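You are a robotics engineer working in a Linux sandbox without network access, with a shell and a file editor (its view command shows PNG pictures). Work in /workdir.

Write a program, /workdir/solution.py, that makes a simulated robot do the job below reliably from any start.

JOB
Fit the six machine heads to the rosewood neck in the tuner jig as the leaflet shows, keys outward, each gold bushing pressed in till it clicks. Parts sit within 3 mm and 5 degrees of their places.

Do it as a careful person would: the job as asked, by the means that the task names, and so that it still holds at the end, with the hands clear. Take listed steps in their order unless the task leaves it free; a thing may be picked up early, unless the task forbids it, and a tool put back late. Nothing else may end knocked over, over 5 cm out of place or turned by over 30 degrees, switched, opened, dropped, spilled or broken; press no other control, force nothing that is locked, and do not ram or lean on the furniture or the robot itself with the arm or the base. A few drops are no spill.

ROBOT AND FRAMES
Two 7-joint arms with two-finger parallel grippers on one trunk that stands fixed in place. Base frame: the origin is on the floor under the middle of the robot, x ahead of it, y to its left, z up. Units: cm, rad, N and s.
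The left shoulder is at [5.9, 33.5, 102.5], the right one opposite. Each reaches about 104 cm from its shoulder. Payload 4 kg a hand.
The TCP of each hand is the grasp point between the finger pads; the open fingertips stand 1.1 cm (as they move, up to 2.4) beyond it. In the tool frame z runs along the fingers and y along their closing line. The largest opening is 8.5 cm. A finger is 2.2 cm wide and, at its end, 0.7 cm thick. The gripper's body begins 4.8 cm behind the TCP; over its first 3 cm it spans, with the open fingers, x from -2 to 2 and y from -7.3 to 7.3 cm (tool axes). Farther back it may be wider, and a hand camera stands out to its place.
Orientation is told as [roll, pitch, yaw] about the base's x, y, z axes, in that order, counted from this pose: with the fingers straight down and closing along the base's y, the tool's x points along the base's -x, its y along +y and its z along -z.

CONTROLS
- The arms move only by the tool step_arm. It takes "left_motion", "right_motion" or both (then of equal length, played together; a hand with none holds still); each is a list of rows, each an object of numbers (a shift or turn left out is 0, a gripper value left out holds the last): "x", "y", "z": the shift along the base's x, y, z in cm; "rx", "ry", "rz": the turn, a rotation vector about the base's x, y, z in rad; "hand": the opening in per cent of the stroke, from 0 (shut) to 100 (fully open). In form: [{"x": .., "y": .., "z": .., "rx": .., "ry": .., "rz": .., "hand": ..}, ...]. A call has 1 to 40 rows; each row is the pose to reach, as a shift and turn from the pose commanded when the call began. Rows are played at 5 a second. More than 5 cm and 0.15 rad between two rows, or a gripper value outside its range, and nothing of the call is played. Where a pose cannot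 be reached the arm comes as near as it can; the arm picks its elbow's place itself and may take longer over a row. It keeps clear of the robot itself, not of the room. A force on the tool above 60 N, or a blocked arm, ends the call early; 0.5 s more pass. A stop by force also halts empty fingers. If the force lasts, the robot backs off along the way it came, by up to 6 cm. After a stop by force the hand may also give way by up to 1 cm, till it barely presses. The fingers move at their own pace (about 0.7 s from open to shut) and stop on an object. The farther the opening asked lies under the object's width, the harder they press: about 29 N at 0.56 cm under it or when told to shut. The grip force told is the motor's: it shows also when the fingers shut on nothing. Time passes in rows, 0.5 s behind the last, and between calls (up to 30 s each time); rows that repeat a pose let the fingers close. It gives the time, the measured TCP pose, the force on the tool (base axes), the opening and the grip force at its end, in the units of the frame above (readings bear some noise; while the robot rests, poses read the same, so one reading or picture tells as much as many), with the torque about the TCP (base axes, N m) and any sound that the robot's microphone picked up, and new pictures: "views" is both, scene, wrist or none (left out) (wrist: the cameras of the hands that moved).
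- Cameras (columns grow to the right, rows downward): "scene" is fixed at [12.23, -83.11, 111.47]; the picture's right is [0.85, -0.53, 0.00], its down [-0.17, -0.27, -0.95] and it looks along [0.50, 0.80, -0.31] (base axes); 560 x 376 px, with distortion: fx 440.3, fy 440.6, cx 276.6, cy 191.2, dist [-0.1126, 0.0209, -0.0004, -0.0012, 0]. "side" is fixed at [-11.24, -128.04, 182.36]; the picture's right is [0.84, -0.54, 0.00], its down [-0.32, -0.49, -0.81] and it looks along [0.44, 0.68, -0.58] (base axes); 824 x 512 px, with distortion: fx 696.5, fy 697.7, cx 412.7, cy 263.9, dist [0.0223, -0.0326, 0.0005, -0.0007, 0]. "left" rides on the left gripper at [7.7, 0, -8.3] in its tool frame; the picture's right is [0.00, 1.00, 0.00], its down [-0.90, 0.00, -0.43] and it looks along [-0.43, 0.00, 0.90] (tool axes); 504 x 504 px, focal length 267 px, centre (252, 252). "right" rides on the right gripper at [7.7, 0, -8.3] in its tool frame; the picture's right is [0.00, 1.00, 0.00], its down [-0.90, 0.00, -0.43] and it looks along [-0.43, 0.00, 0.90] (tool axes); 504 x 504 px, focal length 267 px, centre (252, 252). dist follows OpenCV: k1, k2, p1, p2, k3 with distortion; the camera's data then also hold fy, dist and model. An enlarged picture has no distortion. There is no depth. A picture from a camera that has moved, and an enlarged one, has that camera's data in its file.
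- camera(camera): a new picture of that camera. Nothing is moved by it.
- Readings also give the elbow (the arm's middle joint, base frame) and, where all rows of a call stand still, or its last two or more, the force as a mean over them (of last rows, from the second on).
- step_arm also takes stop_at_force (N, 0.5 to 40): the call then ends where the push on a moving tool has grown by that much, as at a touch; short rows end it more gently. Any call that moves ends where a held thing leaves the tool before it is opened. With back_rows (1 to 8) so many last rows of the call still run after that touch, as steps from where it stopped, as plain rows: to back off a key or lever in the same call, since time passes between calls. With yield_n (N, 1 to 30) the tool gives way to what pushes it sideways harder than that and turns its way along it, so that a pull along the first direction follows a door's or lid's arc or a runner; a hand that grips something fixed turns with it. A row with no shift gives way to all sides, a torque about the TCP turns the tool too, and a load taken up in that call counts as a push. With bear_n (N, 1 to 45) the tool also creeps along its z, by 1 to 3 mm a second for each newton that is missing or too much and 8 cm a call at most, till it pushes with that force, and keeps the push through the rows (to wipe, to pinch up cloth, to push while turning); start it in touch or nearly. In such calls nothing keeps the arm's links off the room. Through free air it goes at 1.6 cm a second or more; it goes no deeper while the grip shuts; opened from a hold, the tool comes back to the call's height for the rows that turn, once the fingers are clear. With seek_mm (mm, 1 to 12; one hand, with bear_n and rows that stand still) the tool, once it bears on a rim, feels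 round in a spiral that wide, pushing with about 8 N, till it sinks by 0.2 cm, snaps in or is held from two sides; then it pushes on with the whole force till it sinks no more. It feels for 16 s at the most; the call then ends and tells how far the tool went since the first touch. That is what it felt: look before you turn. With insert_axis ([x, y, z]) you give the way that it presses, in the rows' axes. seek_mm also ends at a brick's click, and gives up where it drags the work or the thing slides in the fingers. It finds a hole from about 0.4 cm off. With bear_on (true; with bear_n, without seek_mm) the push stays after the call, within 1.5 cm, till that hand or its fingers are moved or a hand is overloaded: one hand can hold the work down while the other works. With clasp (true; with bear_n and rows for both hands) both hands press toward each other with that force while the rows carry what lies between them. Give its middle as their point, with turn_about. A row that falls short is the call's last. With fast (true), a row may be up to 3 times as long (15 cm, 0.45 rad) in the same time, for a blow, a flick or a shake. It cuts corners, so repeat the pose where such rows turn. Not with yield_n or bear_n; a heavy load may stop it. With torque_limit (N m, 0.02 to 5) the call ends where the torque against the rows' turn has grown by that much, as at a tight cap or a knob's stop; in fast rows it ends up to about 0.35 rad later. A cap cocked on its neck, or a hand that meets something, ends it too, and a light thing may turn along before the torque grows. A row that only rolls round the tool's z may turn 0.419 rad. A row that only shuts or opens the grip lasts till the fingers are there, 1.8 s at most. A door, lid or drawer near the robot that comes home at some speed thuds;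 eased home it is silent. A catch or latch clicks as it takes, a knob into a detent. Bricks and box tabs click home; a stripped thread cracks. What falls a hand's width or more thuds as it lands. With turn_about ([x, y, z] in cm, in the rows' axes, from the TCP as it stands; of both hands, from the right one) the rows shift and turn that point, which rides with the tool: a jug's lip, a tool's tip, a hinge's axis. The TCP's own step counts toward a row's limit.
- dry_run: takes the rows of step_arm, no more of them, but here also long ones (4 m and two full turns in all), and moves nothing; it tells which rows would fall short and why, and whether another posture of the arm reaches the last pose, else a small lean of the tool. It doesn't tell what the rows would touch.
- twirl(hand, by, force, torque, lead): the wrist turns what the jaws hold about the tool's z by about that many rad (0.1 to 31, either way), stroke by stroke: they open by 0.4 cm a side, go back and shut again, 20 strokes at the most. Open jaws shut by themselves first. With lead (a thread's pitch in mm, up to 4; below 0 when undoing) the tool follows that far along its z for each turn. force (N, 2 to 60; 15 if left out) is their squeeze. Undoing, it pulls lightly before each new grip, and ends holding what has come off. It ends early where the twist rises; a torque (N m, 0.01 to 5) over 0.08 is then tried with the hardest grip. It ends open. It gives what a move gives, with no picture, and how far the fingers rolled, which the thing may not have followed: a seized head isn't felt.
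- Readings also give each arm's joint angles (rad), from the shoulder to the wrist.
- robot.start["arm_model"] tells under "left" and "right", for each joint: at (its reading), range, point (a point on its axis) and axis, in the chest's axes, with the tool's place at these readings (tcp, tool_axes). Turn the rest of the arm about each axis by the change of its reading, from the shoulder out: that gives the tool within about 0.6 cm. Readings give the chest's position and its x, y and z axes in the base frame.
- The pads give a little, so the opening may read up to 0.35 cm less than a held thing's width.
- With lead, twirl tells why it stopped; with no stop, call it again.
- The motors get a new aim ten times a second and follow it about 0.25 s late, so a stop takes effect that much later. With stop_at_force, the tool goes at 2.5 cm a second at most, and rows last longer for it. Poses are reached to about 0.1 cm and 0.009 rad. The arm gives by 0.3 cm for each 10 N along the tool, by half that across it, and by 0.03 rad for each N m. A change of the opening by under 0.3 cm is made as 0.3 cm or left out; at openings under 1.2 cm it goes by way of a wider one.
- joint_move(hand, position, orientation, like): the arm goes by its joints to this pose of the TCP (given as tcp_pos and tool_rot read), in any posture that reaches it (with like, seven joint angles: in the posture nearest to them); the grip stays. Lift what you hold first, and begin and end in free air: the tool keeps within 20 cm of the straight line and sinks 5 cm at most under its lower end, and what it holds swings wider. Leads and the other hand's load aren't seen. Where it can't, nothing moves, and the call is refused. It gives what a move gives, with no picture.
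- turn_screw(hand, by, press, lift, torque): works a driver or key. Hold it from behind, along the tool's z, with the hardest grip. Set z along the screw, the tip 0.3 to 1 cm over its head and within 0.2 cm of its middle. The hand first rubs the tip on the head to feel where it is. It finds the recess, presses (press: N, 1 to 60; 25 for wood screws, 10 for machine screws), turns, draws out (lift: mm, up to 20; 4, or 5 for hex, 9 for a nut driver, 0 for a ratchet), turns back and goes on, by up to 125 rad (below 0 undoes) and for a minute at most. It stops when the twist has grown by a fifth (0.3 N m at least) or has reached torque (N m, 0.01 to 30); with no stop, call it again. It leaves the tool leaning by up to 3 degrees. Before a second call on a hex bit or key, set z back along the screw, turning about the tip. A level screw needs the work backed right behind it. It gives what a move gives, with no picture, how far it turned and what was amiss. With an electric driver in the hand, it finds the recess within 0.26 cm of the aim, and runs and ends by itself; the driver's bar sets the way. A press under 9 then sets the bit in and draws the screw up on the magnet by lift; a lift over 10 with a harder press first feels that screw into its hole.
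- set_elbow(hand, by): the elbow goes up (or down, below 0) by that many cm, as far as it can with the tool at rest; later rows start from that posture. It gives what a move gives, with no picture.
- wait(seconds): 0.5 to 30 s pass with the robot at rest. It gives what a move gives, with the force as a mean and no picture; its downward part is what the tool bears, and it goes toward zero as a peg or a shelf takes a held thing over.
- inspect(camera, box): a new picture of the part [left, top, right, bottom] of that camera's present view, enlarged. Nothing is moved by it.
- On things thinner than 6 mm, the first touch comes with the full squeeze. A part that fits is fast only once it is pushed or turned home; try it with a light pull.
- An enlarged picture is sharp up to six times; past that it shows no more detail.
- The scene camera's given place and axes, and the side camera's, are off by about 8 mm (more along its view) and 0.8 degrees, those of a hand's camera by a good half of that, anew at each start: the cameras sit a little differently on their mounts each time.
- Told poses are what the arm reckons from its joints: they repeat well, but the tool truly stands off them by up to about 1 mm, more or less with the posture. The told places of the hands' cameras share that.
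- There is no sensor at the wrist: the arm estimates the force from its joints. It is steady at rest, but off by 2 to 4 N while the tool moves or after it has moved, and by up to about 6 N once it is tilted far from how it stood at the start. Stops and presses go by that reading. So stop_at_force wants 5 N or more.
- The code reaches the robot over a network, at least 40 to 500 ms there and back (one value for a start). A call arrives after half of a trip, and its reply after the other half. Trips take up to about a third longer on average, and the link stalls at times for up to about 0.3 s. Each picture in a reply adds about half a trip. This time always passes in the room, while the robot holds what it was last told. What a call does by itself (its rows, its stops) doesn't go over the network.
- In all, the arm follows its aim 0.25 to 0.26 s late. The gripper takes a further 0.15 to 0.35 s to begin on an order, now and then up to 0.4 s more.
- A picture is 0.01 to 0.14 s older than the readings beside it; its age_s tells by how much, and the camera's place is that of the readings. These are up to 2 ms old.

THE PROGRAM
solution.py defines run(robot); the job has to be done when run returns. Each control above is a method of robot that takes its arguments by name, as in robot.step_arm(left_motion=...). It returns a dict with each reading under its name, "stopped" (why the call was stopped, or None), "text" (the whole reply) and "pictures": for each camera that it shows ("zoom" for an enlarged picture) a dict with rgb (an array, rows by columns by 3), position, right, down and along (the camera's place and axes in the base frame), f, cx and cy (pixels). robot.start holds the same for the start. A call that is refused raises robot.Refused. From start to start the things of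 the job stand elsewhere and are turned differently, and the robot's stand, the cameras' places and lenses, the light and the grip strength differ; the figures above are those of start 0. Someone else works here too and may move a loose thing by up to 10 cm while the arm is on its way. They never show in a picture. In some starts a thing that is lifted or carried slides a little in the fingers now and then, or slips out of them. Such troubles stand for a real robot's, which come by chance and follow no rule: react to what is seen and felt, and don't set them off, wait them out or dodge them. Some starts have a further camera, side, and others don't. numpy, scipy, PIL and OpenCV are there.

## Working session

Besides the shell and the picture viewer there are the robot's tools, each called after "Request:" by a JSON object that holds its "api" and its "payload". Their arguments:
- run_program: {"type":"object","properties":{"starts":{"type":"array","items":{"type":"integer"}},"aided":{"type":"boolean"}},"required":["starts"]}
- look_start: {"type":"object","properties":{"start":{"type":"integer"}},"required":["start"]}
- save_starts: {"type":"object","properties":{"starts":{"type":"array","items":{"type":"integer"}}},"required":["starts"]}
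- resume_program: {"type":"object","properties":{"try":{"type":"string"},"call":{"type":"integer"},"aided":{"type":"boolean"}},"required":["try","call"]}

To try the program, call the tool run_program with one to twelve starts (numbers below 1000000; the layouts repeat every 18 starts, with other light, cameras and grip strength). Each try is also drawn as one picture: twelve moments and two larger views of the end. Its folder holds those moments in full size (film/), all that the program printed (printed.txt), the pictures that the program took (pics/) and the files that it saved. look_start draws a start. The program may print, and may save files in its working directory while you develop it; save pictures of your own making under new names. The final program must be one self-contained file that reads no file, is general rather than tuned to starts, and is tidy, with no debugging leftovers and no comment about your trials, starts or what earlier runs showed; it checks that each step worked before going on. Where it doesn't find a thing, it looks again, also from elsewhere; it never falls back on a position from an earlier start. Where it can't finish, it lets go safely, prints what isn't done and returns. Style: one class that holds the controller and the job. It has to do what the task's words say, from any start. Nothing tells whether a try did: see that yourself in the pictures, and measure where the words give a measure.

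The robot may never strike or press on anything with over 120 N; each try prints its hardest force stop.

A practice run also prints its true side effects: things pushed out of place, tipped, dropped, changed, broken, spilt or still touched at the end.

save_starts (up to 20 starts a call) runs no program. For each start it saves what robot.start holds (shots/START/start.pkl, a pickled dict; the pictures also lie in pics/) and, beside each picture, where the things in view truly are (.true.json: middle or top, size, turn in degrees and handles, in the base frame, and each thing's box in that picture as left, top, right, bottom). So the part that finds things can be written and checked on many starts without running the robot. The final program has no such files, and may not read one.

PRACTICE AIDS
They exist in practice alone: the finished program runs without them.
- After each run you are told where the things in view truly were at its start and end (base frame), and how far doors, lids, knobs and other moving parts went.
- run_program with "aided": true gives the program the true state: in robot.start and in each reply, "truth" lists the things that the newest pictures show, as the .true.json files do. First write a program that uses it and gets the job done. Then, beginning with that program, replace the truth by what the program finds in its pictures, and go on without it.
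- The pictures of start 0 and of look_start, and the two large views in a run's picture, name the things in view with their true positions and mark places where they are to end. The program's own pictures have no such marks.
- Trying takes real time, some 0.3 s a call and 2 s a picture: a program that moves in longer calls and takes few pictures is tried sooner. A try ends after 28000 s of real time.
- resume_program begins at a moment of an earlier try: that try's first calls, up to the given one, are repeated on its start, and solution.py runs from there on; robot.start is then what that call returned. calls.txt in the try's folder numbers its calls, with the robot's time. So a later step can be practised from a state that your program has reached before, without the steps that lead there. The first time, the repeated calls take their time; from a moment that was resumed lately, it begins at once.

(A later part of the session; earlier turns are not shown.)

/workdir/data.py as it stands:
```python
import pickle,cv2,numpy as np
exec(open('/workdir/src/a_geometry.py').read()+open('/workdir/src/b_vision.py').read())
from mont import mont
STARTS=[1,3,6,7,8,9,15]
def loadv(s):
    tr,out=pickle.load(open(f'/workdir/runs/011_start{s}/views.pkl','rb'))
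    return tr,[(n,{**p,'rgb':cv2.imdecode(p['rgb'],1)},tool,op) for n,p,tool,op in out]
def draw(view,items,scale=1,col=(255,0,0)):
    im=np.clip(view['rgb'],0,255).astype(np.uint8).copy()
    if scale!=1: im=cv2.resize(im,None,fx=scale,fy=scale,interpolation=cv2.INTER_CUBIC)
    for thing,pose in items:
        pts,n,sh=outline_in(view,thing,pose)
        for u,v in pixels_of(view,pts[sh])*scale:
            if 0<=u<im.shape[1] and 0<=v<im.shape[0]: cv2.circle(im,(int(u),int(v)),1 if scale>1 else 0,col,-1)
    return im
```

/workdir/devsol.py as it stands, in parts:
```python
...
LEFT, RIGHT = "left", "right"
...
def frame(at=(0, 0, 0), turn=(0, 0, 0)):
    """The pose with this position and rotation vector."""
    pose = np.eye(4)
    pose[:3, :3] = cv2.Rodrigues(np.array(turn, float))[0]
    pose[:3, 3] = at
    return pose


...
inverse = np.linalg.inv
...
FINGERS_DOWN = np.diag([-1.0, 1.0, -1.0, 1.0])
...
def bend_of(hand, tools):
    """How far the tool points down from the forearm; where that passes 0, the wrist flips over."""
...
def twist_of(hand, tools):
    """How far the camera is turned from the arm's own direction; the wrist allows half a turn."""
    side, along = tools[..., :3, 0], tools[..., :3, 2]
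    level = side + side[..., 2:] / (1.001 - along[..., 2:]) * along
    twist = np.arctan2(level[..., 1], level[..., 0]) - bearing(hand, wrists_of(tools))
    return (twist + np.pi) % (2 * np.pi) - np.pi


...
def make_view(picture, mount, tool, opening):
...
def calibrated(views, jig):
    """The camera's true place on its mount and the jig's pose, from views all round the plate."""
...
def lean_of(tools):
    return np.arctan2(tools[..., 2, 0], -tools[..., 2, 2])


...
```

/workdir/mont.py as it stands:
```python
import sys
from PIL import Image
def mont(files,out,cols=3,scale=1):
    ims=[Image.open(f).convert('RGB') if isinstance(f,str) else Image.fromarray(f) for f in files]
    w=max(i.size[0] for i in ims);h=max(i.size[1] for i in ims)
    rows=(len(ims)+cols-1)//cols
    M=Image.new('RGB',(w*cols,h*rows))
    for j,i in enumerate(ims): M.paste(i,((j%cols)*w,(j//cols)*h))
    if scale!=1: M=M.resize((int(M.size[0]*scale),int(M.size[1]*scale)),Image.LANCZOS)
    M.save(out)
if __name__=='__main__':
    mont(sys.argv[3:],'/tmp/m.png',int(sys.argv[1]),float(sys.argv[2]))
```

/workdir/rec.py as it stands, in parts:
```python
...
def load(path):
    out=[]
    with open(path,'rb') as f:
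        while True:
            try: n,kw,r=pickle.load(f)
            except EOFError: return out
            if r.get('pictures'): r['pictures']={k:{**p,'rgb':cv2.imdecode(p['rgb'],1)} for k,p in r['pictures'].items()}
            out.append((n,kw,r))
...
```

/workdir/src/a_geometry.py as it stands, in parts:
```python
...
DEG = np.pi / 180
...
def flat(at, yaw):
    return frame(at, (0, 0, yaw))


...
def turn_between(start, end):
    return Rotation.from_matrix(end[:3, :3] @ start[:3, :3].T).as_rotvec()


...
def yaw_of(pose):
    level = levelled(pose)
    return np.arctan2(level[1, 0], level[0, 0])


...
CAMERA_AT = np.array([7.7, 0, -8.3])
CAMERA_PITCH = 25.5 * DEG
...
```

```bash
cd /workdir && grep -v " move \| dry \|truth\| option\| grip \|refit" runs/013_start4/log.txt | cut -c1-170 | sed -n 1,175p
```

```text
[1] park right [ 38.   -42.06 104.96] [-0.583, 0.087, -0.332, 1.763, 0.028, 1.3, 2.34]
[2] park left [ 54.99  30.03 104.97] [0.04, 0.236, -0.037, 1.621, 0.033, 0.984, -0.087]
[2] CHECKPOINT [] False []
[8] jig [73.25 -3.25 75.  ] 0.96
[18] calibrated [-0.16 -0.23  0.19] [-0.24  0.13 -0.01] [73.05 -3.15 75.35] -0.33 0.02
[33] found neck [57.34 -6.11 73.95] [ 0.01 -0.   -3.83] 0.81 0.95
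[33] heads [(array([57.4, 26.7, 76.3]), 1, 0.88), (array([57.4, 20.7, 76.3]), 2, 0.88), (array([66.8, 19.1, 76.3]), 1, 0.87), (array([57.4, 14.6, 76.3]), 1, 0.86), (array
[33] bushings [(array([81.1, 14.3, 76.2]), 0.51), (array([78.8, 11.1, 76.2]), 0.42), (array([71.8, 17.6, 76.2]), 0.39), (array([82.8, 29.3, 75.8]), 0.39), (array([72.3, 1
[33] CHECKPOINT [] False []
[39] examined machine head [56.07 26.58 75.  ] 0.60 3.37 0.82
[42] hover [-0.02 -0.03  0.  ] 0.82
[47] held [-0.45 -0.16  1.46] [0.15 0.05 0.  ] [-0.39  0.54 -0.4 ] 0.93
[49] seat 0 [ 0.04 -0.    0.03]
[50] held [-0.43 -0.09  1.46] [-0.   -0.02 -0.  ] [0.14 0.19 0.3 ] 0.89
[50] seated [-0.01 -0.03  0.03] [0.09 0.26 0.26]
[52] CHECKPOINT [2] False []
[58] examined machine head [55.95 20.6  74.97] 0.43 3.13 0.85
[61] hover [ 0.   -0.09  0.  ] 0.79
[66] held [-0.46 -0.03  1.46] [0.03 0.01 0.01] [-0.29 -0.31  0.12] 0.97
[68] seat 0 [ 0.04 -0.02  0.05]
[69] held [-0.44  0.02  1.47] [-0.03 -0.03 -0.  ] [ 0.7   0.14 -0.06] 0.94
[69] seated [ 0.03 -0.02  0.05] [ 0.6  -0.14 -0.02]
[71] CHECKPOINT [1, 2] False []
[77] examined machine head [67.98 19.67 75.06] 1.08 -157.64 0.80
[80] hover [-0.02 -0.08  0.  ] 0.87
[85] held [-0.39 -0.03  1.32] [-0.03  0.11 -0.  ] [-0.37 -1.14  0.54] 0.66
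[87] seat 0 [ 0.04 -0.    0.04]
[88] held [-0.41 -0.12  1.33] [ 0.06  0.06 -0.01] [0.02 0.29 1.46] 0.80
[88] seated [0.05 0.05 0.04] [0.2  0.3  1.46]
[90] CHECKPOINT [1, 2, 5] False []
[96] examined machine head [56.16 14.55 74.92] 0.45 -0.26 0.81
[100] hover [-0.26 -0.04  0.  ] 0.81
[105] held [-0.42  0.    1.4 ] [ 0.   -0.02 -0.  ] [0.13 0.03 0.04] 0.90
[107] seat 0 [ 0.07 -0.02  0.03]
[108] held [-0.42  0.04  1.4 ] [-0.03 -0.01 -0.  ] [ 0.56 -0.29 -0.1 ] 0.94
[108] seated [ 0.06 -0.01  0.03] [ 0.41 -0.28 -0.22]
[110] CHECKPOINT [0, 1, 2, 5] False []
[116] examined machine head [56.72  9.85 74.12] 0.72 -9.87 0.82
[132] hover [ 0.1  -0.21  0.  ] 0.89
[138] held [0.04 0.26 1.53] [0.12 0.36 0.05] [-0.27 -0.42  1.37] 0.66
[140] seat 0 [0.   0.02 0.06]
[141] held [0.01 0.35 1.53] [-0.02  0.09  0.01] [-1.3  -1.7   0.29] 0.69
[141] seated [0.08 0.05 0.08] [-1.21 -1.95  0.47]
[143] CHECKPOINT [0, 1, 2, 4, 5] False []
[150] examined machine head [65.33 10.64 74.9 ] 0.45 78.52 0.82
[157] hover [-0.1  -0.09  0.  ] 0.83
[162] held [0.24 0.35 1.43] [0.35 0.07 0.03] [-1.38  0.45 -0.1 ] 0.72
[164] seat 0 [ 0.01 -0.01  0.03]
[165] held [0.18 0.38 1.42] [ 0.04 -0.05  0.03] [-0.94  1.79 -1.98] 0.73
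[165] seated [-0.05 -0.11  0.05] [-1.    1.92 -2.12]
[167] CHECKPOINT [0, 1, 2, 3, 4, 5] False []
[174] check 0 [ 0.07 -0.02  0.17] [ 1.26 -1.11 -0.23] 0.74
[174] check 1 [ 0.02 -0.07  0.21] [ 0.67 -0.12  0.2 ] 0.75
[174] check 2 [ 0.   -0.13  0.22] [-0.55  0.72  0.37] 0.76
[174] check 3 [-0.03  0.08  0.14] [ 0.69 -0.69  0.76] 0.81
[174] check 4 [ 0.02 -0.05  0.19] [-0.29  0.08 -0.65] 0.76
[174] check 5 [ 0.08 -0.08  0.12] [-0.54 -0.35  0.53] 0.82
[176] neck [57.24 -6.11 73.98] [-0.09 -0.    0.03] [ 0.06 -0.   -0.07] 1.00
[178] neck [57.25 -6.12 74.  ] [ 0.01 -0.    0.02] [ 0.05 -0.   -0.01] 1.00
[183] post [ 0.16 -0.13  0.  ] 0.76
[183] post [ 0.05 -0.05 -0.  ] 0.77
[183] post [0.08 0.01 0.  ] 0.72
[183] post [-0.09  0.    0.  ] 0.81
[183] post [-0.04 -0.05 -0.  ] 0.84
[183] post [ 0.02 -0.06 -0.  ] 0.76
[185] neck [72.82 -3.13 81.06] [-0.18  0.01  0.19] [ 0.46 -0.01  0.11] 0.91
[185] neck off [-0.12  0.05  0.1 ] [ 0.43  0.02 -0.15]
[187] neck [73.   -3.16 79.98] [-0.04  0.02 -0.09] [-0.28 -0.    0.03] 0.93
[187] neck off [ 0.06  0.02 -0.08] [-0.54 -0.09 -0.2 ]
[189] neck [72.99 -3.13 78.54] [0.02 0.01 0.05] [ 0.11 -0.   -0.  ] 0.84
[189] neck off [0.04 0.06 0.08] [ 0.15  0.02 -0.06]
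[191] neck [72.95 -3.15 76.84] [0.07 0.   0.06] [ 0.13 -0.   -0.14] 0.85
[191] neck off [0.01 0.04 0.18] [ 0.28  0.01 -0.08]
[194] park right [ 37.97 -41.97 104.99] [-0.897, 0.106, -0.679, 1.761, 0.068, 1.295, 2.297]
[195] neck [72.94 -3.15 76.83] [-0.    0.04  0.17] [ 0.45 -0.01 -0.05] 0.84
[195] CHECKPOINT [0, 1, 2, 3, 4, 5] True []
[201] examined bushing [80.93 14.47 75.  ] 0.00 -0.00 0.81
[204] hover [ 0.04 -0.08  0.  ] 0.52
[209] held [-0.58 -0.02  1.9 ] [-0.02  0.04  0.05] [ 0.46  0.73 -0.01] 0.82
[210] post [ 0.1  -0.16 -0.  ] 0.72
[212] thread 0 -0.02
[213] threaded -0.04
[217] on post [ 0.04 -0.13  0.19] 0.71
[222] CHECKPOINT [0, 1, 2, 3, 4, 5] True [0]
[228] examined bushing [78.72 11.21 75.01] 0.00 -0.00 0.78
[231] hover [ 0.05 -0.07  0.  ] 0.77
[236] held [-0.62 -0.    1.76] [-0.04  0.03  0.05] [0.33 0.63 0.04] 0.86
[237] post [ 0.08 -0.17 -0.  ] 0.79
[239] thread 0 -0.01
[240] threaded -0.06
[244] on post [ 0.01 -0.08  0.18] 0.63
[249] CHECKPOINT [0, 1, 2, 3, 4, 5] True [0, 1]
[255] examined bushing [71.92 17.58 74.99] 0.01 -0.01 0.80
[258] hover [-0.15 -0.07  0.  ] 0.75
[263] held [-0.59 -0.02  1.74] [-0.01  0.03  0.05] [0.43 0.88 0.  ] 0.87
[264] post [ 0.   -0.06  0.  ] 0.83
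[266] thread 0 0.03
[267] threaded 0.01
[271] on post [-0.1  -0.01  0.18] 0.66
[276] CHECKPOINT [0, 1, 2, 3, 4, 5] True [0, 1, 2]
[282] examined bushing [82.47 29.26 75.04] 0.01 -0.00 0.82
[285] hover [ 0.15 -0.04  0.  ] 0.79
[291] held [-0.68  0.03  1.88] [-0.11  0.03  0.06] [ 0.39  0.52 -0.03] 0.77
[292] post [ 0.06 -0.12 -0.  ] 0.64
[294] thread 0 0.04
[295] threaded -0.03
[299] on post [ 0.07 -0.04  0.23] 0.71
[304] CHECKPOINT [0, 1, 2, 3, 4, 5] True [0, 1, 2, 3]
[310] examined bushing [72.34 10.21 74.14] 0.00 -0.01 0.79
[313] hover [-0.02  0.11  0.  ] 0.75
[318] held [-0.48 -0.    1.8 ] [ 0.11 -0.06  0.05] [ 0.48  0.76 -0.03] 0.86
[319] post [ 0.04 -0.1   0.  ] 0.77
[321] thread 0 -0.05
[322] threaded -0.05
[326] on post [-0.1   0.01  0.18] 0.64
[331] CHECKPOINT [0, 1, 2, 3, 4, 5] True [0, 1, 2, 3, 4]
[337] examined bushing [72.28 28.87 75.04] 0.01 0.00 0.81
[340] hover [-0.07 -0.02  0.  ] 0.86
[345] held [-0.57 -0.02  1.75] [-0.18  0.2   0.07] [ 0.74  0.77 -0.04] 0.84
[346] post [ 0.02 -0.04 -0.  ] 0.68
[348] thread 0 0.00
[349] threaded -0.02
[353] on post [-0.1   0.    0.18] 0.66
[360] park left [ 54.94  29.98 105.02] [0.075, 0.232, 0.009, 1.625, 0.017, 0.981, -0.072]
```

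View /workdir/runs/013_start4/film.png

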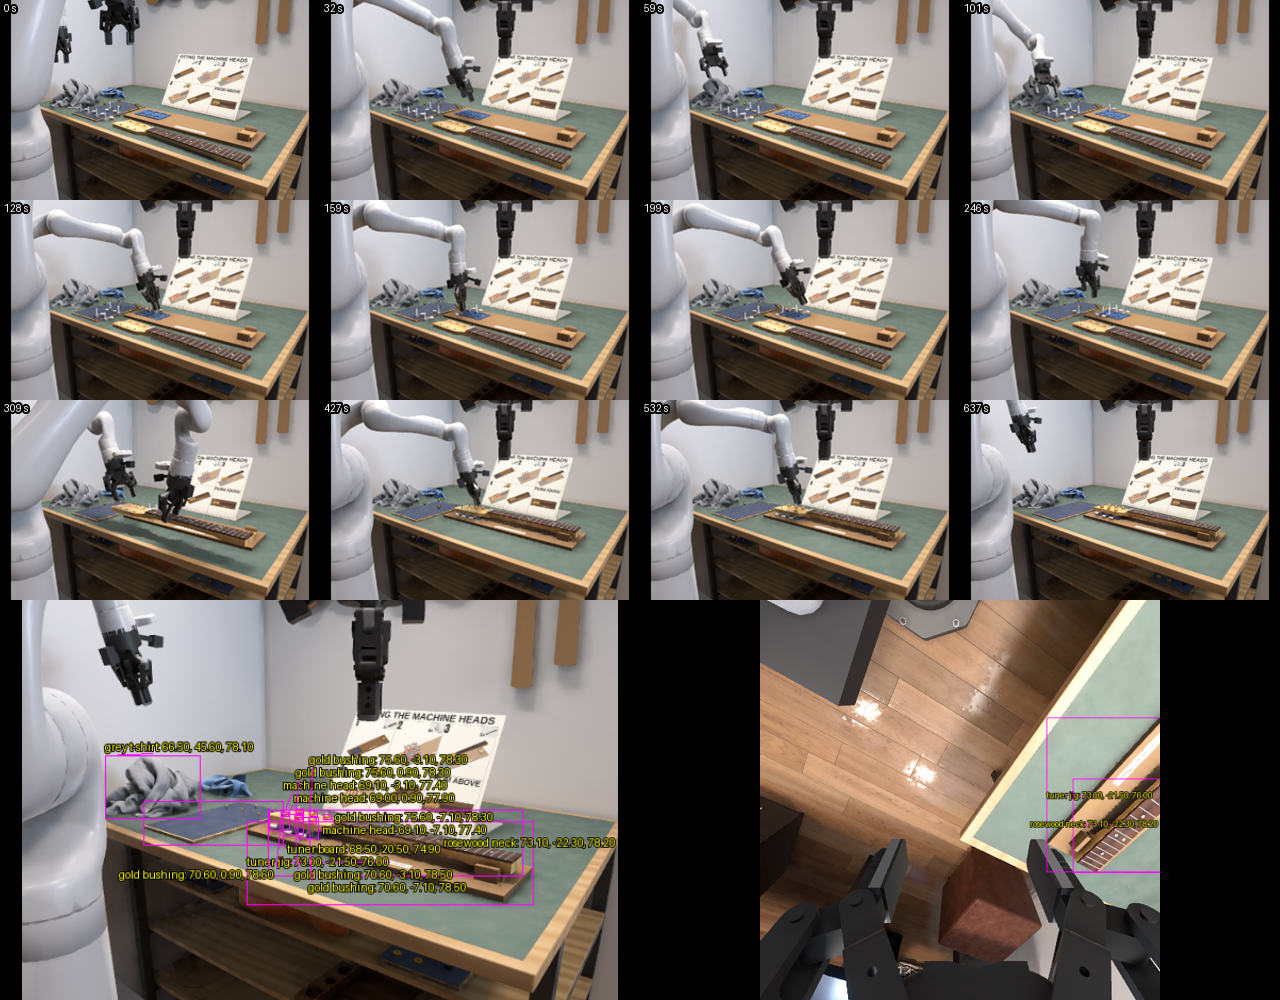

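```bash
cd /workdir && awk -F'[][]' '($2>=214 && $2<=222) || ($2>=299&&$2<=304) || ($2>=326&&$2<=331)|| $2>=350' runs/013_start4/log.txt | cut -c1-250; grep truth runs/013_start4/log.txt | tail -22 | cut -c1-200
```

```text
[214] grip left 2.75 2.77 None [-1.3, 1.7, 2.1] []
[215] move left [75.29 -7.21 84.24] [-0.01 -0.02 -0.01] [ 0.02 -0.12  0.05] [-0.9, 1.3, 0.3] 2.77  []
[216] move left [75.45 -7.18 83.94] [ 0.04 -0.02 -0.04] [ 0.08 -0.07 -0.03] [-2.2, 0.0, 1.5] 2.77  []
[217]    truth [('machin', [77.0, -7.3, 77.4], 0, -90.0), ('gold b', [75.6, -7.2, 78.3], 0, 167.0)]
[217] on post [ 0.04 -0.13  0.19] 0.71
[218] move left [75.5  -7.31 82.14] [-0.02 -0.01 -0.02] [ 0.08 -0.07 -0.03] [-1.5, -0.1, 3.0] 1.55  []
[219] grip left 0.90 0.93 None [-1.5, -0.1, 3.0] []
[220] move left [74.72 -6.85 76.54] [ 0.68 -0.4   5.05] [-0.61 -0.73 -0.15] [-2.8, 0.7, 3.3] 0.93 stopped in row 26 (left hand): the force on the tool changed by as much as was asked; the  ['heard: snap']
[221] move left [75.5  -7.31 82.14] [-0.02  0.06 -0.19] [0.69 0.77 0.41] [-1.5, 1.1, -1.2] 0.93  []
[222] move left [75.5  -7.31 83.94] [-0.02  0.08 -0.04] [0.4  0.48 0.08] [-1.5, 0.4, 0.7] 2.59  []
[222] CHECKPOINT [0, 1, 2, 3, 4, 5] True [0]
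[299]    truth [('machin', [69.1, -7.1, 77.4], 0, 90.0), ('gold b', [70.5, -7.1, 78.3], 0, -6.0)]
[299] on post [ 0.07 -0.04  0.23] 0.71
[300] move left [70.82 -7.38 82.11] [ 0.02  0.05 -0.06] [0.05 0.09 0.08] [-1.2, -0.8, 3.1] 1.55  []
[301] grip left 0.90 0.93 None [-1.1, -0.9, 3.1] []
[302] move left [70.06 -6.9  76.51] [ 0.6  -0.4   5.04] [-0.08 -0.44  0.07] [-1.9, -0.6, 2.4] 0.93 stopped in row 24 (left hand): the force on the tool changed by as much as was asked; the  ['heard: snap']
[303] move left [70.82 -7.38 82.11] [ 0.05  0.06 -0.1 ] [-0.02  0.27  0.04] [0.1, -0.7, -0.4] 0.93  []
[304] move left [70.82 -7.38 83.91] [ 0.03  0.04 -0.07] [-0.02  0.27  0.04] [-1.4, -0.8, 0.4] 2.59  []
[304] CHECKPOINT [0, 1, 2, 3, 4, 5] True [0, 1, 2, 3]
[326]    truth [('machin', [69.1, -3.1, 77.4], 0, 90.0), ('gold b', [70.5, -3.1, 78.3], 0, -145.0)]
[326] on post [-0.1   0.01  0.18] 0.64
[327] move left [70.88 -3.42 82.06] [ 0.   -0.02  0.01] [-0.21  0.09 -0.23] [-0.3, 0.1, 1.1] 1.59  []
[328] grip left 0.90 1.00 None [0.0, -0.2, 1.3] []
[329] move left [70.1  -2.98 76.46] [ 0.69 -0.44  5.06] [-0.05 -0.66 -0.26] [-0.7, -1.1, 1.8] 1.11 stopped in row 24 (left hand): the force on the tool changed by as much as was asked; the  ['heard: snap']
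[330] move left [70.88 -3.42 82.06] [ 0.03  0.06 -0.1 ] [0.15 0.61 0.24] [-0.9, -2.2, 0.9] 0.89  []
[331] move left [70.88 -3.42 83.86] [ 0.    0.06 -0.02] [0.15 0.61 0.24] [-1.6, -0.3, 0.4] 2.59  []
[331] CHECKPOINT [0, 1, 2, 3, 4, 5] True [0, 1, 2, 3, 4]
[350] grip left 2.75 2.81 None [0.2, -1.9, 2.5] []
[351] move left [70.66  0.62 84.48] [ 0.02 -0.01  0.01] [ 0.34 -0.1   0.16] [-1.2, 0.3, -0.5] 2.81  []
[352] move left [71.02  0.59 83.87] [ 0.   -0.01  0.04] [-0.21  0.21 -0.14] [-2.0, -0.9, 2.2] 2.48  []
[353]    truth [('machin', [69.1, 0.8, 77.4], 0, 90.0), ('gold b', [70.6, 0.9, 78.3], 0, -110.0)]
[353] on post [-0.1   0.    0.18] 0.66
[354] move left [70.92  0.59 82.07] [ 0.03  0.01 -0.04] [ 0.11 -0.15 -0.12] [0.9, -0.4, 1.2] 1.59  []
[355] grip left 0.90 1.00 None [0.6, -0.5, 2.1] []
[356] move left [70.11  1.   76.47] [ 0.73 -0.41  5.02] [-0.02 -0.53 -0.17] [-5.1, 0.7, 3.6] 0.59 stopped in row 21 (left hand): the force on the tool changed by as much as was asked; the  ['heard: snap']
[357] move left [70.92  0.59 82.07] [-0.06  0.04 -0.21] [0.02 0.41 0.16] [0.3, -0.4, -3.4] 0.59  []
[358] move left [70.92  0.59 83.87] [-0.03  0.08  0.03] [0.02 0.41 0.28] [0.5, -0.2, -1.0] 2.59  []
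[359] move left [64.41  3.9  98.  ] [-0.04  0.05  0.03] [-0.04  0.21  0.21] [-0.5, -1.5, -0.2] 2.59  []
[360] park left [ 54.94  29.98 105.02] [0.075, 0.232, 0.009, 1.625, 0.017, 0.981, -0.072]
[271]    truth [('machin', [77.0, 0.9, 77.4], 0, -90.0), ('gold b', [75.5, 0.9, 78.3], 0, 40.0)]
[278]    truth [('gold b', [82.5, 29.3, 75.6], 0, 49.0)]
[280]    truth [('gold b', [82.5, 29.3, 75.6], 0, 49.0)]
[282]    truth [('gold b', [82.5, 29.3, 75.6], 0, 49.0)]
[285]    truth [('gold b', [82.5, 29.3, 75.6], 0, 49.0)]
[291]    truth [('gold b', [68.9, -6.1, 81.1], 1, -17.0)]
[292]    truth [('machin', [69.0, -7.2, 77.4], 0, 91.0), ('gold b', [68.9, -6.1, 81.1], 1, -17.0)]
[299]    truth [('machin', [69.1, -7.1, 77.4], 0, 90.0), ('gold b', [70.5, -7.1, 78.3], 0, -6.0)]
[306]    truth [('gold b', [72.4, 10.2, 74.7], 0, 159.0)]
[308]    truth [('gold b', [72.4, 10.2, 74.7], 0, 159.0)]
[310]    truth [('gold b', [72.4, 10.2, 74.7], 0, 159.0)]
[313]    truth [('gold b', [72.4, 10.2, 74.7], 0, 159.0)]
[318]    truth [('gold b', [69.2, -2.2, 81.1], 1, -142.0)]
[319]    truth [('machin', [69.1, -3.1, 77.4], 0, 90.0), ('gold b', [69.2, -2.2, 81.1], 1, -142.0)]
[326]    truth [('machin', [69.1, -3.1, 77.4], 0, 90.0), ('gold b', [70.5, -3.1, 78.3], 0, -145.0)]
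[333]    truth [('gold b', [72.1, 28.9, 75.6], 0, -2.0)]
[335]    truth [('gold b', [72.1, 28.9, 75.6], 0, -2.0)]
[337]    truth [('gold b', [72.1, 28.9, 75.6], 0, -2.0)]
[340]    truth [('gold b', [72.1, 28.9, 75.6], 0, -2.0)]
[345]    truth [('gold b', [69.1, 2.3, 81.1], 0, -116.0)]
[346]    truth [('machin', [69.1, 0.8, 77.4], 0, 90.0), ('gold b', [69.2, 2.3, 81.1], 0, -116.0)]
[353]    truth [('machin', [69.1, 0.8, 77.4], 0, 90.0), ('gold b', [70.6, 0.9, 78.3], 0, -110.0)]
```

```bash
cd /workdir && awk -F'[][]' '($2>=116 && $2<=120) || ($2>=129&&$2<=141)' runs/013_start4/log.txt | cut -c1-270; python3 show.py 013_start4 85 138 162 204 209 217
```

```text
[116]    truth [('machin', [58.3, 9.5, 76.0], 0, -99.0)]
[116] examined machine head [56.72  9.85 74.12] 0.72 -9.87 0.82
[116] option 0 2.19 [56.69  9.71 78.36] 80.13 22.50 -> [70.41 -3.02 79.76] -90.22 22.47 [0.59] 0.04 1.00
[117] dry left hand would fall short: row 7, 8, 9, 10 (row 7: joint 6, 7 at its end (1 is at the shoulder); short by 0.0 cm and 0.681 rad; another posture of the arm reaches the last pose)
[117] option 0 2.33 [56.7   9.77 78.32] 80.13 15.00 -> [70.41 -3.07 79.73] -90.22 14.97 [0.61] 0.04 1.00
[118] dry left hand would fall short: row 7, 8, 9, 10 (row 7: joint 6, 7 at its end (1 is at the shoulder); short by 0.1 cm and 0.646 rad; another posture of the arm reaches the last pose)
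[118] option 0 2.36 [56.66  9.52 78.33] 80.13 30.00 -> [70.4  -6.82 79.73] -90.22 29.97 [0.61] 0.04 1.00
[119] dry left hand would fall short: row 7, 8, 9, 10 (row 7: joint 6, 7 at its end (1 is at the shoulder); short by 0.2 cm and 0.75 rad; another posture of the arm reaches the last pose)
[119] option 0 2.36 [56.72  9.77 78.32] 95.13 15.00 -> [70.39 -3.07 79.73] -75.22 14.97 [0.61] 0.04 1.00
[120] dry left hand would fall short: row 7, 8, 9, 10, 11, 12 (row 7: joint 6, 7 at its end (1 is at the shoulder); short by 0.1 cm and 0.925 rad; another posture of the arm reaches the last pose)
[120] option 0 2.42 [56.73  9.71 78.36] 95.13 22.50 -> [70.36 -7.02 79.76] -75.22 22.47 [0.59] 0.04 1.00
[129] dry every row is in reach
[130] move left [56.79  9.88 82.8 ] [0.04 0.03 0.  ] [ 0.04 -0.1   0.08] [-0.6, -3.3, 2.3] 1.78  []
[131] move left [56.79  9.88 82.8 ] [0.01 0.06 0.02] [ 0.04 -0.1   0.08] [-0.2, -3.0, 2.0] 1.78  []
[132]    truth [('machin', [58.3, 9.5, 76.0], 0, -99.0)]
[132] hover [ 0.1  -0.21  0.  ] 0.89
[133] move left [56.9   9.67 78.33] [-0.03  0.03 -0.09] [0.1  0.05 0.05] [-0.3, -1.7, 2.7] 1.78  []
[134] grip left 0 0.59 None [0.0, -2.0, 2.4] []
[135] move left [66.41  0.56 84.95] [ 0.05 -0.02  0.01] [-0.09 -0.05 -0.09] [-1.7, -0.3, 1.8] 0.59  []
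[136] move left [70.34 -3.2  84.29] [-0.04 -0.    0.03] [-0.   -0.1  -0.25] [0.0, -0.6, 2.7] 0.59  []
[137] move left [70.34 -3.2  81.39] [ 0.01 -0.   -0.03] [ 0.05 -0.07 -0.24] [-0.5, -1.0, 3.5] 0.59  []
[138]    truth [('machin', [69.1, -3.1, 79.0], 0, 90.0)]
[138] held [0.04 0.26 1.53] [0.12 0.36 0.05] [-0.27 -0.42  1.37] 0.66
[139] refit jig [0.1  0.11 0.01] -0.42 0.97
[140] move left [70.32 -3.44 79.65] [0.   0.02 0.16] [ 0.1  -0.26  0.18] [-0.8, 0.8, 6.6] 0.59  []
[140] seat 0 [0.   0.02 0.06]
[141]    truth [('machin', [69.0, -3.2, 77.5], 0, 89.0)]
[141] held [0.01 0.35 1.53] [-0.02  0.09  0.01] [-1.3  -1.7   0.29] 0.69
[141] seated [0.08 0.05 0.08] [-1.21 -1.95  0.47]
```

View /tmp/m.png

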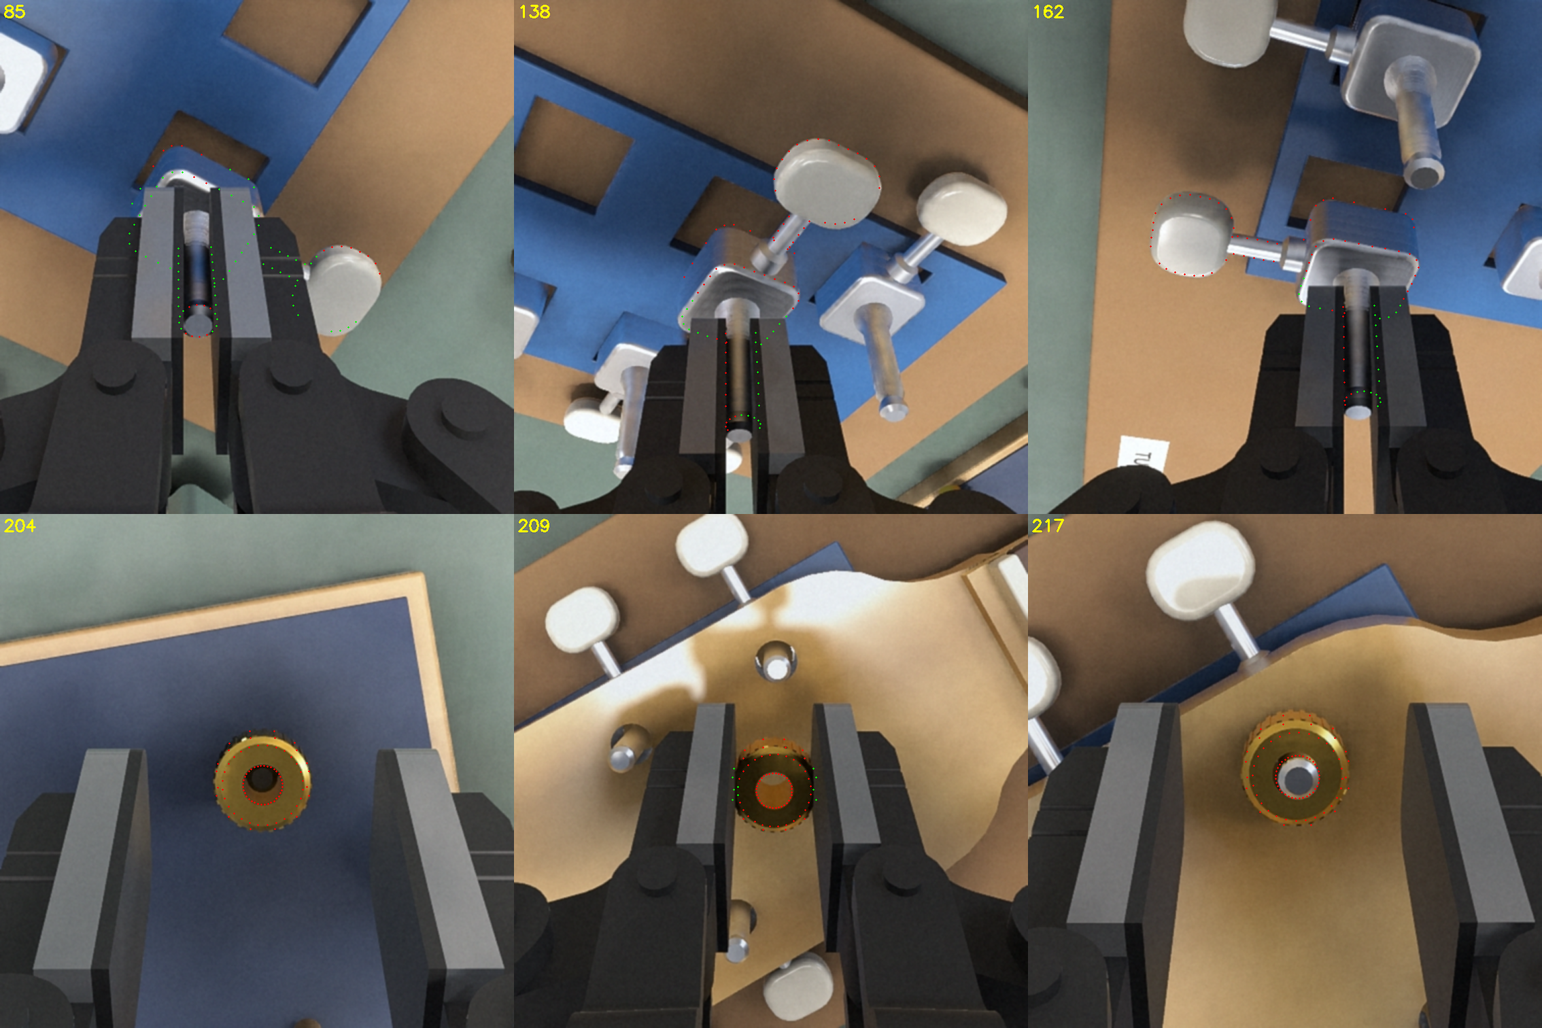

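```bash
cd /workdir && python3 - <<'E'
exec(open('devsol.py').read())
c=rec.load('runs/013_start4/rec.pkl')
r=dict(c[0][2])
for i,(n,kw,rep) in enumerate(c):
    if n in('inspect','camera'):
        p=list(rep['pictures'].values())[0]
        t=frame(r['left_tcp_pos'],Rotation.from_euler('xyz',r['left_tool_rot']).as_rotvec())@FINGERS_DOWN
        told=frame(p['position'],Rotation.from_matrix(np.c_[p['right'],p['down'],p['along']]).as_rotvec())
        m=inverse(t)@told
        if i in (4,47,50,66,85,105,132,138,139,141,157,162,165,209): print(i,m[:3,3].round(3),Rotation.from_matrix(m[:3,:3]).as_euler('xyz',degrees=True).round(2),r['left_joint angles'],'left_tcp_pos' in rep,r['left_opening'])
    else: r.update(rep)
E
grep -n "option" runs/013_start4/log.txt | awk -F'[][]' '$2==128||$2==153||$2==154' | cut -c1-200
```

```text
4 [ 7.63 -0.07 -8.41] [-25.5    0.01  90.08] [-0.351, 0.702, -0.408, 1.101, -0.185, 1.396, 1.63] False 8.51
47 [ 7.66 -0.14 -8.4 ] [-25.56   0.05  90.12] [0.361, 1.203, 0.246, 0.625, -0.614, 1.176, 1.23] False 0.55
50 [ 7.63 -0.15 -8.37] [-25.46   0.1   90.07] [0.37, 1.204, 0.241, 0.67, -0.614, 1.122, 1.241] False 0.55
66 [ 7.64 -0.14 -8.4 ] [-25.53  -0.08  90.06] [0.417, 1.25, 0.293, 0.52, -0.648, 1.211, 1.155] False 0.55
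85 [ 7.63 -0.13 -8.37] [-25.55   0.01  90.07] [0.588, 1.173, 0.559, 0.689, -0.614, 1.283, 0.846] False 0.59
105 [ 7.66 -0.14 -8.4 ] [-25.47   0.01  90.1 ] [0.4, 1.223, 0.129, 0.627, -0.623, 1.044, 1.192] False 0.55
132 [ 7.79 -0.05 -8.38] [-25.55  -0.08  90.08] [0.635, 1.007, 0.688, 1.136, -0.696, 1.443, -0.3] False 1.78
138 [ 7.51  0.06 -8.33] [-25.44  -0.01  90.04] [0.682, 1.199, 0.295, 0.593, -0.044, 1.241, 2.065] False 0.59
139 [ 7.5   0.05 -8.34] [-25.45  -0.02  90.04] [0.682, 1.199, 0.295, 0.593, -0.044, 1.241, 2.065] False 0.59
141 [ 7.52  0.06 -8.3 ] [-25.48   0.06  90.14] [0.684, 1.22, 0.29, 0.593, -0.038, 1.222, 2.077] False 0.59
157 [ 7.74 -0.11 -8.47] [-25.32  -0.07  90.02] [0.443, 1.253, 0.66, 0.485, -0.681, 1.754, -0.216] False 1.81
162 [ 7.77  0.16 -8.36] [-25.47  -0.02  90.09] [0.653, 1.244, 0.747, 0.597, -0.937, 1.312, -2.061] False 0.55
165 [ 7.71  0.13 -8.37] [-25.51  -0.01  90.16] [0.677, 1.271, 0.796, 0.602, -0.969, 1.304, -2.059] False 0.55
209 [ 7.75 -0.16 -8.32] [-25.54  -0.01  90.11] [0.812, 1.164, 0.871, 0.873, -0.956, 1.009, 0.419] False 1.55
166:[128] option 0 2.79 [56.79  9.88 78.32] 20.13 -15.00 -> [70.34 -3.2  79.73] -150.22 -15.04 [0.61] 0.04 1.00
202:[153] option 0 3.57 [65.32 10.78 79.29] 93.52 -22.50 -> [70.35 -7.07 79.77] -165.42 -22.54 [0.59] 0.04 1.00
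204:[154] option 0 3.65 [65.42 10.65 79.25] 3.52 -15.00 -> [70.46 -6.95 79.73] 104.58 -14.98 [0.61] 0.04 1.00
```

```bash
cd /workdir && cat > t10.py <<'E'
from data import *
np.set_printoptions(precision=2,suppress=True,linewidth=200)
NOM=frame(CAMERA_AT)@frame(turn=(0,-CAMERA_PITCH,0))@flat((0,0,0),np.pi/2)
for s in STARTS:
    tr,o=loadv(s)
    jt=np.array([t for t in tr if t['name']=='tuner jig'][0]['centre']); jig0=flat((jt[0],jt[1]+18.4,75.4),0)
    offs=[]
    for n,p,tool,op in o:
        v=make_view(p,np.eye(4),tool,op); offs.append(v['told'][:3,3]-(tool@NOM)[:3,3]); dr=turn_between(tool@NOM,v['told'])
    print(s,'offset',np.mean(offs,0),np.std(offs,0),dr/DEG,set(n for n,*_ in o) if s==1 else '')
    for mode in (0,1):
        views=[]
        for n,p,tool,op in o:
            if n.startswith('cal'):
                v=make_view(p,np.eye(4),tool,op)
                if mode: v['told']=v['camera']=tool@NOM
                views.append(v)
        m,j,e=calibrated(views,jig0)
        print('   ',mode,m[:3,3],turn_between(np.eye(4),m)/DEG,j[:3,3]-jig0[:3,3],round(yaw_of(j)/DEG,2),round(e,3))
E
python3 t10.py
```

```text
1 offset [0.11 0.14 0.04] [0.02 0.03 0.03] [ 0.04  0.08 -0.09] {'survey', ('close', 'machine head', (57.5, 20.6, 76.9)), ('close', 'machine head', (51.5, 28.2, 76.5)), ('close', 'machine head', (61.5, 8.0, 76.1)), 'wide', ('close', 'gold bushing', (71.7, 23.0, 75.6)), 'plate'}Traceback (most recent call last):
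  File "/workdir/t10.py", line 14, in <module>
    if n.startswith('cal'):
       ^^^^^^^^^^^^
AttributeError: 'tuple' object has no attribute 'startswith'
```

```bash
cd /workdir && sed -i "s/if n.startswith('cal'):/if n=='plate':/; s/,set(n for n,\*_ in o) if s==1 else ''//" t10.py && python3 t10.py
```

```text
1 offset [0.11 0.14 0.04] [0.02 0.03 0.03] [ 0.04  0.08 -0.09]
    0 [ 0.45 -0.52 -0.13] [-0.02  0.42  0.02] [ 0.09  0.04 -0.08] -0.24 0.015
    1 [ 0.41 -0.55 -0.09] [-0.22  0.58 -0.71] [-0.03 -0.13 -0.14] 0.51 0.023
3 offset [-0.18  0.07  0.06] [0.02 0.02 0.02] [-0.11  0.08 -0.01]
    0 [0.19 0.62 0.6 ] [ 0.1  -0.11  0.64] [-0.16 -0.09 -0.12] -0.48 0.024
    1 [0.27 0.61 0.55] [ 0.06 -0.37  0.19] [ 0.01 -0.13 -0.11] -0.12 0.02
6 offset [0.03 0.14 0.03] [0.02 0.02 0.02] [-0.01  0.02 -0.06]
    0 [ 0.07 -0.24  0.46] [ 0.17 -0.14 -0.32] [ 0.03  0.01 -0.05] 0.32 0.018
    1 [ 0.09 -0.24  0.47] [ 0.12 -0.16  0.35] [ 0.04 -0.16 -0.07] -0.34 0.014
7 offset [-0.16 -0.03  0.04] [0.03 0.03 0.03] [0.02 0.02 0.11]
    0 [-0.25 -0.32 -0.85] [ 0.    0.6  -0.03] [-0.16 -0.19 -0.06] 0.18 0.023
    1 [-0.23 -0.36 -0.93] [-0.02  0.42  0.73] [ 0.02 -0.11 -0.04] -0.61 0.024
8 offset [ 0.07 -0.13  0.04] [0.02 0.03 0.02] [ 0.02 -0.05 -0.05]
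    0 [ 0.39 -0.21 -0.52] [-0.19 -0.07 -0.05] [ 0.16 -0.19 -0.14] 0.11 0.015
    1 [ 0.34 -0.19 -0.55] [-0.13  0.09 -0.24] [ 0.04 -0.07 -0.18] 0.35 0.015
9 offset [-0.07  0.13  0.04] [0.02 0.03 0.02] [-0.02  0.09 -0.03]
    0 [-0.34 -0.2  -0.24] [-0.16 -0.49  0.14] [-0.05 -0.03 -0.01] 0.31 0.016
    1 [-0.45 -0.14 -0.31] [-0.02 -0.2   0.11] [ 0.03 -0.14 -0.01] 0.42 0.021
15 offset [ 0.14 -0.03  0.04] [0.03 0.03 0.03] [-0.   -0.09 -0.12]
    0 [ 0.19 -0.17 -0.4 ] [-0.24 -0.43  0.21] [ 0.16 -0.18 -0.07] 0.02 0.014
    1 [ 0.03 -0.08 -0.32] [ 0.    0.07 -0.1 ] [ 0.   -0.16 -0.14] 0.5 0.021
```

```bash
cd /workdir && python3 - <<'E'
exec(open('devsol.py').read())
c=rec.load('runs/013_start4/rec.pkl')
print([j['range'] for j in c[0][2]['arm_model']['left']['joints']] if 'joints' in c[0][2]['arm_model']['left'] else c[0][2]['arm_model']['left'])
for i in [2,9,17,19,31,34,38,41,46,53,57,60,65,72,76,79,84,91,95,99,104,111,113,115,130,131,135,136,144,146,148,156,161,168]:
    n,kw,r=c[i]
    if 'left_tcp_pos' not in r: n,kw,r=c[i-1]
    if 'left_tcp_pos' not in r: continue
    t=frame(r['left_tcp_pos'],Rotation.from_euler('xyz',r['left_tool_rot']).as_rotvec())@FINGERS_DOWN
    print(i,t[:3,3].round(0),'tw %.2f lean %.2f bend %.2f'%(twist_of(LEFT,t),lean_of(t),bend_of(LEFT,t)),np.array(r['left_joint angles']),np.array(r['left_elbow']).round(0))
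for r in c[117][1]['left_motion']: print(np.array(list(r.values())))
E
```

```text
{'at': [-0.6833, 0.70319, -1.27758, 1.53833, 0.68138, 1.40778, 2.5035], 'range': [[-3.05433, 3.05433], [-2.19911, 2.19911], [-3.05433, 3.05433], [0.03491, 2.53073], [-3.05433, 3.05433], [-2.04204, 2.04204], [-3.05433, 3.05433]], 'point': [[6.0, 33.0, -12.84], [5.66, 33.42, 0.0], [15.81, 42.5, 16.05], [26.11, 50.65, 32.49], [42.36, 37.93, 29.5], [50.73, 31.67, 27.79], [50.76, 31.7, 11.04]], 'axis': [[0.0, 0.0, -1.0], [-0.6314, 0.7755, 0.0], [0.5015, 0.4083, 0.7628], [0.3837, 0.6852, -0.6191], [0.7913, -0.5896, -0.1621], [0.5979, 0.8016, 0.0031], [0.002, 0.0024, -1.0]], 'slides': [False, False, False, False, False, False, False], 'tcp': [50.78, 31.73, -3.16], 'tool_axes': [[-1.0, 0.0028, -0.002], [0.0028, 1.0, 0.0024], [0.002, 0.0024, -1.0]]}
2 [ 55.  30. 105.] tw 0.08 lean 0.30 bend 0.98 [ 0.04  0.24 -0.04  1.62  0.03  0.98 -0.09] [ 16.  33. 143.]
9 [72.  0. 85.] tw -2.48 lean 0.17 bend 1.34 [ 0.18  1.24 -0.56  0.51  0.15  1.33  2.41] [ 45.  26. 117.]
17 [70. -5. 84.] tw 2.20 lean 0.33 bend 1.34 [ 0.93  1.29  0.98  0.56 -0.49  1.34 -2.  ] [ 31.   1. 114.]
19 [70. -2. 90.] tw -0.42 lean 0.26 bend 1.23 [ 0.51  1.02  0.32  0.72 -0.51  1.27  0.59] [ 38.  16. 124.]
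31 [62. 37. 91.] tw -1.86 lean 0.45 bend 1.28 [-0.25  0.79  0.1   1.21 -0.51  1.33  2.06] [ 35.  41. 132.]
34 [59. 30. 84.] tw -1.90 lean 0.52 bend 1.28 [-0.18  0.91  0.05  1.25 -0.5   1.32  2.13] [ 38.  40. 128.]
38 [58. 25. 87.] tw -1.53 lean -0.02 bend 1.18 [ 0.35  0.77  0.35  1.33 -0.23  1.19  1.72] [ 34.  23. 133.]
41 [56. 27. 83.] tw -1.35 lean 0.39 bend 0.61 [ 0.    0.67  0.17  1.77 -0.74  0.77  1.94] [ 32.  34. 135.]
46 [76.  1. 81.] tw -1.02 lean 0.39 bend 1.12 [ 0.36  1.2   0.25  0.62 -0.61  1.18  1.23] [ 43.  20. 118.]
53 [60. 26. 84.] tw -2.01 lean 0.73 bend 1.47 [-0.19  1.04  0.02  1.1  -0.61  1.49  2.23] [ 42.  40. 124.]
57 [59. 21. 86.] tw -1.67 lean 0.16 bend 1.19 [ 0.28  0.81  0.28  1.29 -0.37  1.22  1.9 ] [ 35.  25. 131.]
60 [56. 21. 83.] tw -1.22 lean 0.39 bend 0.56 [ 0.16  0.67  0.21  1.78 -0.8   0.74  1.87] [ 32.  29. 135.]
65 [75. -3. 81.] tw -0.97 lean 0.40 bend 1.17 [ 0.42  1.25  0.29  0.52 -0.65  1.21  1.16] [ 43.  17. 116.]
72 [69. 25. 84.] tw -1.97 lean 0.73 bend 1.67 [-0.14  1.24  0.1   0.62 -0.72  1.67  2.08] [ 45.  39. 116.]
76 [68. 20. 86.] tw -1.68 lean 0.17 bend 1.36 [ 0.26  1.    0.35  0.89 -0.45  1.4   1.87] [ 40.  24. 125.]
79 [68. 20. 83.] tw -0.47 lean 0.13 bend 0.95 [ 0.47  0.94  0.6   1.22 -0.63  1.05  0.87] [ 37.  18. 127.]
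84 [71.  1. 81.] tw -0.62 lean 0.13 bend 1.23 [ 0.59  1.17  0.56  0.69 -0.61  1.28  0.85] [ 39.  12. 118.]
91 [58. 14. 86.] tw 1.67 lean 0.17 bend 1.22 [ 0.92  1.04  1.1   1.24 -0.7   1.39 -1.14] [ 29.   4. 123.]
95 [56.  9. 84.] tw 2.00 lean 0.73 bend 1.51 [ 1.2   1.33  1.27  1.06 -0.48  1.47 -1.52] [ 22.  -5. 112.]
99 [56. 15. 83.] tw -1.23 lean 0.52 bend 0.47 [ 0.03  0.7  -0.06  1.79 -0.82  0.64  1.91] [ 33.  33. 135.]
104 [75. -7. 81.] tw -0.94 lean 0.52 bend 0.98 [ 0.4   1.22  0.13  0.63 -0.62  1.04  1.19] [ 43.  18. 117.]
111 [61. 14. 84.] tw -1.98 lean 0.73 bend 1.57 [-0.    1.14 -0.04  0.87 -0.57  1.56  2.11] [ 44.  34. 120.]
113 [58. 14. 85.] tw -1.99 lean 0.44 bend 0.74 [ 0.04  0.75 -0.07  1.58 -0.62  0.84  2.42] [ 35.  32. 133.]
115 [60. 10. 86.] tw -1.67 lean 0.17 bend 1.30 [ 0.41  0.91  0.18  1.07 -0.3   1.32  1.82] [ 37.  20. 128.]
130 [57. 10. 83.] tw 0.70 lean -0.26 bend 1.30 [ 0.64  1.01  0.69  1.14 -0.7   1.44 -0.3 ] [ 35.  12. 125.]
131 [57. 10. 83.] tw 0.70 lean -0.26 bend 1.30 [ 0.64  1.01  0.69  1.14 -0.7   1.44 -0.3 ] [ 35.  12. 125.]
135 [66.  1. 85.] tw -1.22 lean -0.08 bend 1.30 [ 0.67  1.06  0.4   0.77 -0.26  1.29  1.36] [ 35.  11. 123.]
136 [70. -3. 84.] tw -2.03 lean -0.26 bend 1.33 [ 0.68  1.17  0.3   0.56 -0.05  1.3   2.07] [ 37.   9. 119.]
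144 [67.  6. 86.] tw 0.25 lean 0.07 bend 1.28 [ 0.73  1.07  0.68  0.85 -0.42  1.3  -0.01] [ 34.   9. 122.]
146 [65. 11. 86.] tw 1.69 lean 0.16 bend 1.27 [ 0.78  1.08  0.97  0.98 -0.67  1.38 -1.29] [ 33.   7. 122.]
148 [61. 10. 85.] tw 1.99 lean 0.43 bend 0.68 [ 1.25  1.07  1.19  1.54 -0.66  0.79 -1.43] [ 19.  -2. 122.]
156 [65. 11. 83.] tw 0.38 lean -0.26 bend 1.72 [ 0.44  1.25  0.66  0.48 -0.68  1.75 -0.22] [ 42.  16. 115.]
161 [70. -7. 81.] tw 2.33 lean -0.26 bend 1.20 [ 0.65  1.24  0.75  0.6  -0.94  1.31 -2.06] [ 38.   9. 116.]
168 [73.  0. 85.] tw -0.34 lean 0.29 bend 1.34 [ 0.32  1.24  0.36  0.5  -0.9   1.42  0.53] [ 44.  21. 116.]
[-0.4  -0.01 -0.08  0.14  0.    0.48]
[-0.8  -0.03 -0.17  0.26 -0.03  0.96]
[-1.2  -0.04 -0.25  0.34 -0.08  1.44]
[-1.6  -0.05 -0.34  0.38 -0.16  1.93]
[-2.   -0.07 -0.42  0.36 -0.25  2.43]
[-2.4  -0.08 -0.51  0.27 -0.34  2.92]
[-2.8  -0.09 -0.59 -0.05  0.36 -2.84]
[-2.8  -0.09 -7.19 -0.05  0.36 -2.84]
[-2.8  -0.09 -0.59 -0.05  0.36 -2.84]
[-0.84 -1.91 -0.59  0.21 -0.28  2.98]
[ 1.12 -3.73 -0.59  0.26 -0.16  2.56]
[ 3.08 -5.55 -0.59  0.23 -0.07  2.13]
[ 5.04 -7.37 -0.59  0.15 -0.01  1.7 ]
[ 7.   -9.19 -0.59  0.04  0.01  1.28]
[  8.96 -11.01  -0.59  -0.1   -0.     0.86]
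[ 10.92 -12.83  -0.59  -0.25  -0.06   0.45]
[ 10.92 -12.83  -5.78  -0.25  -0.06   0.45]
```

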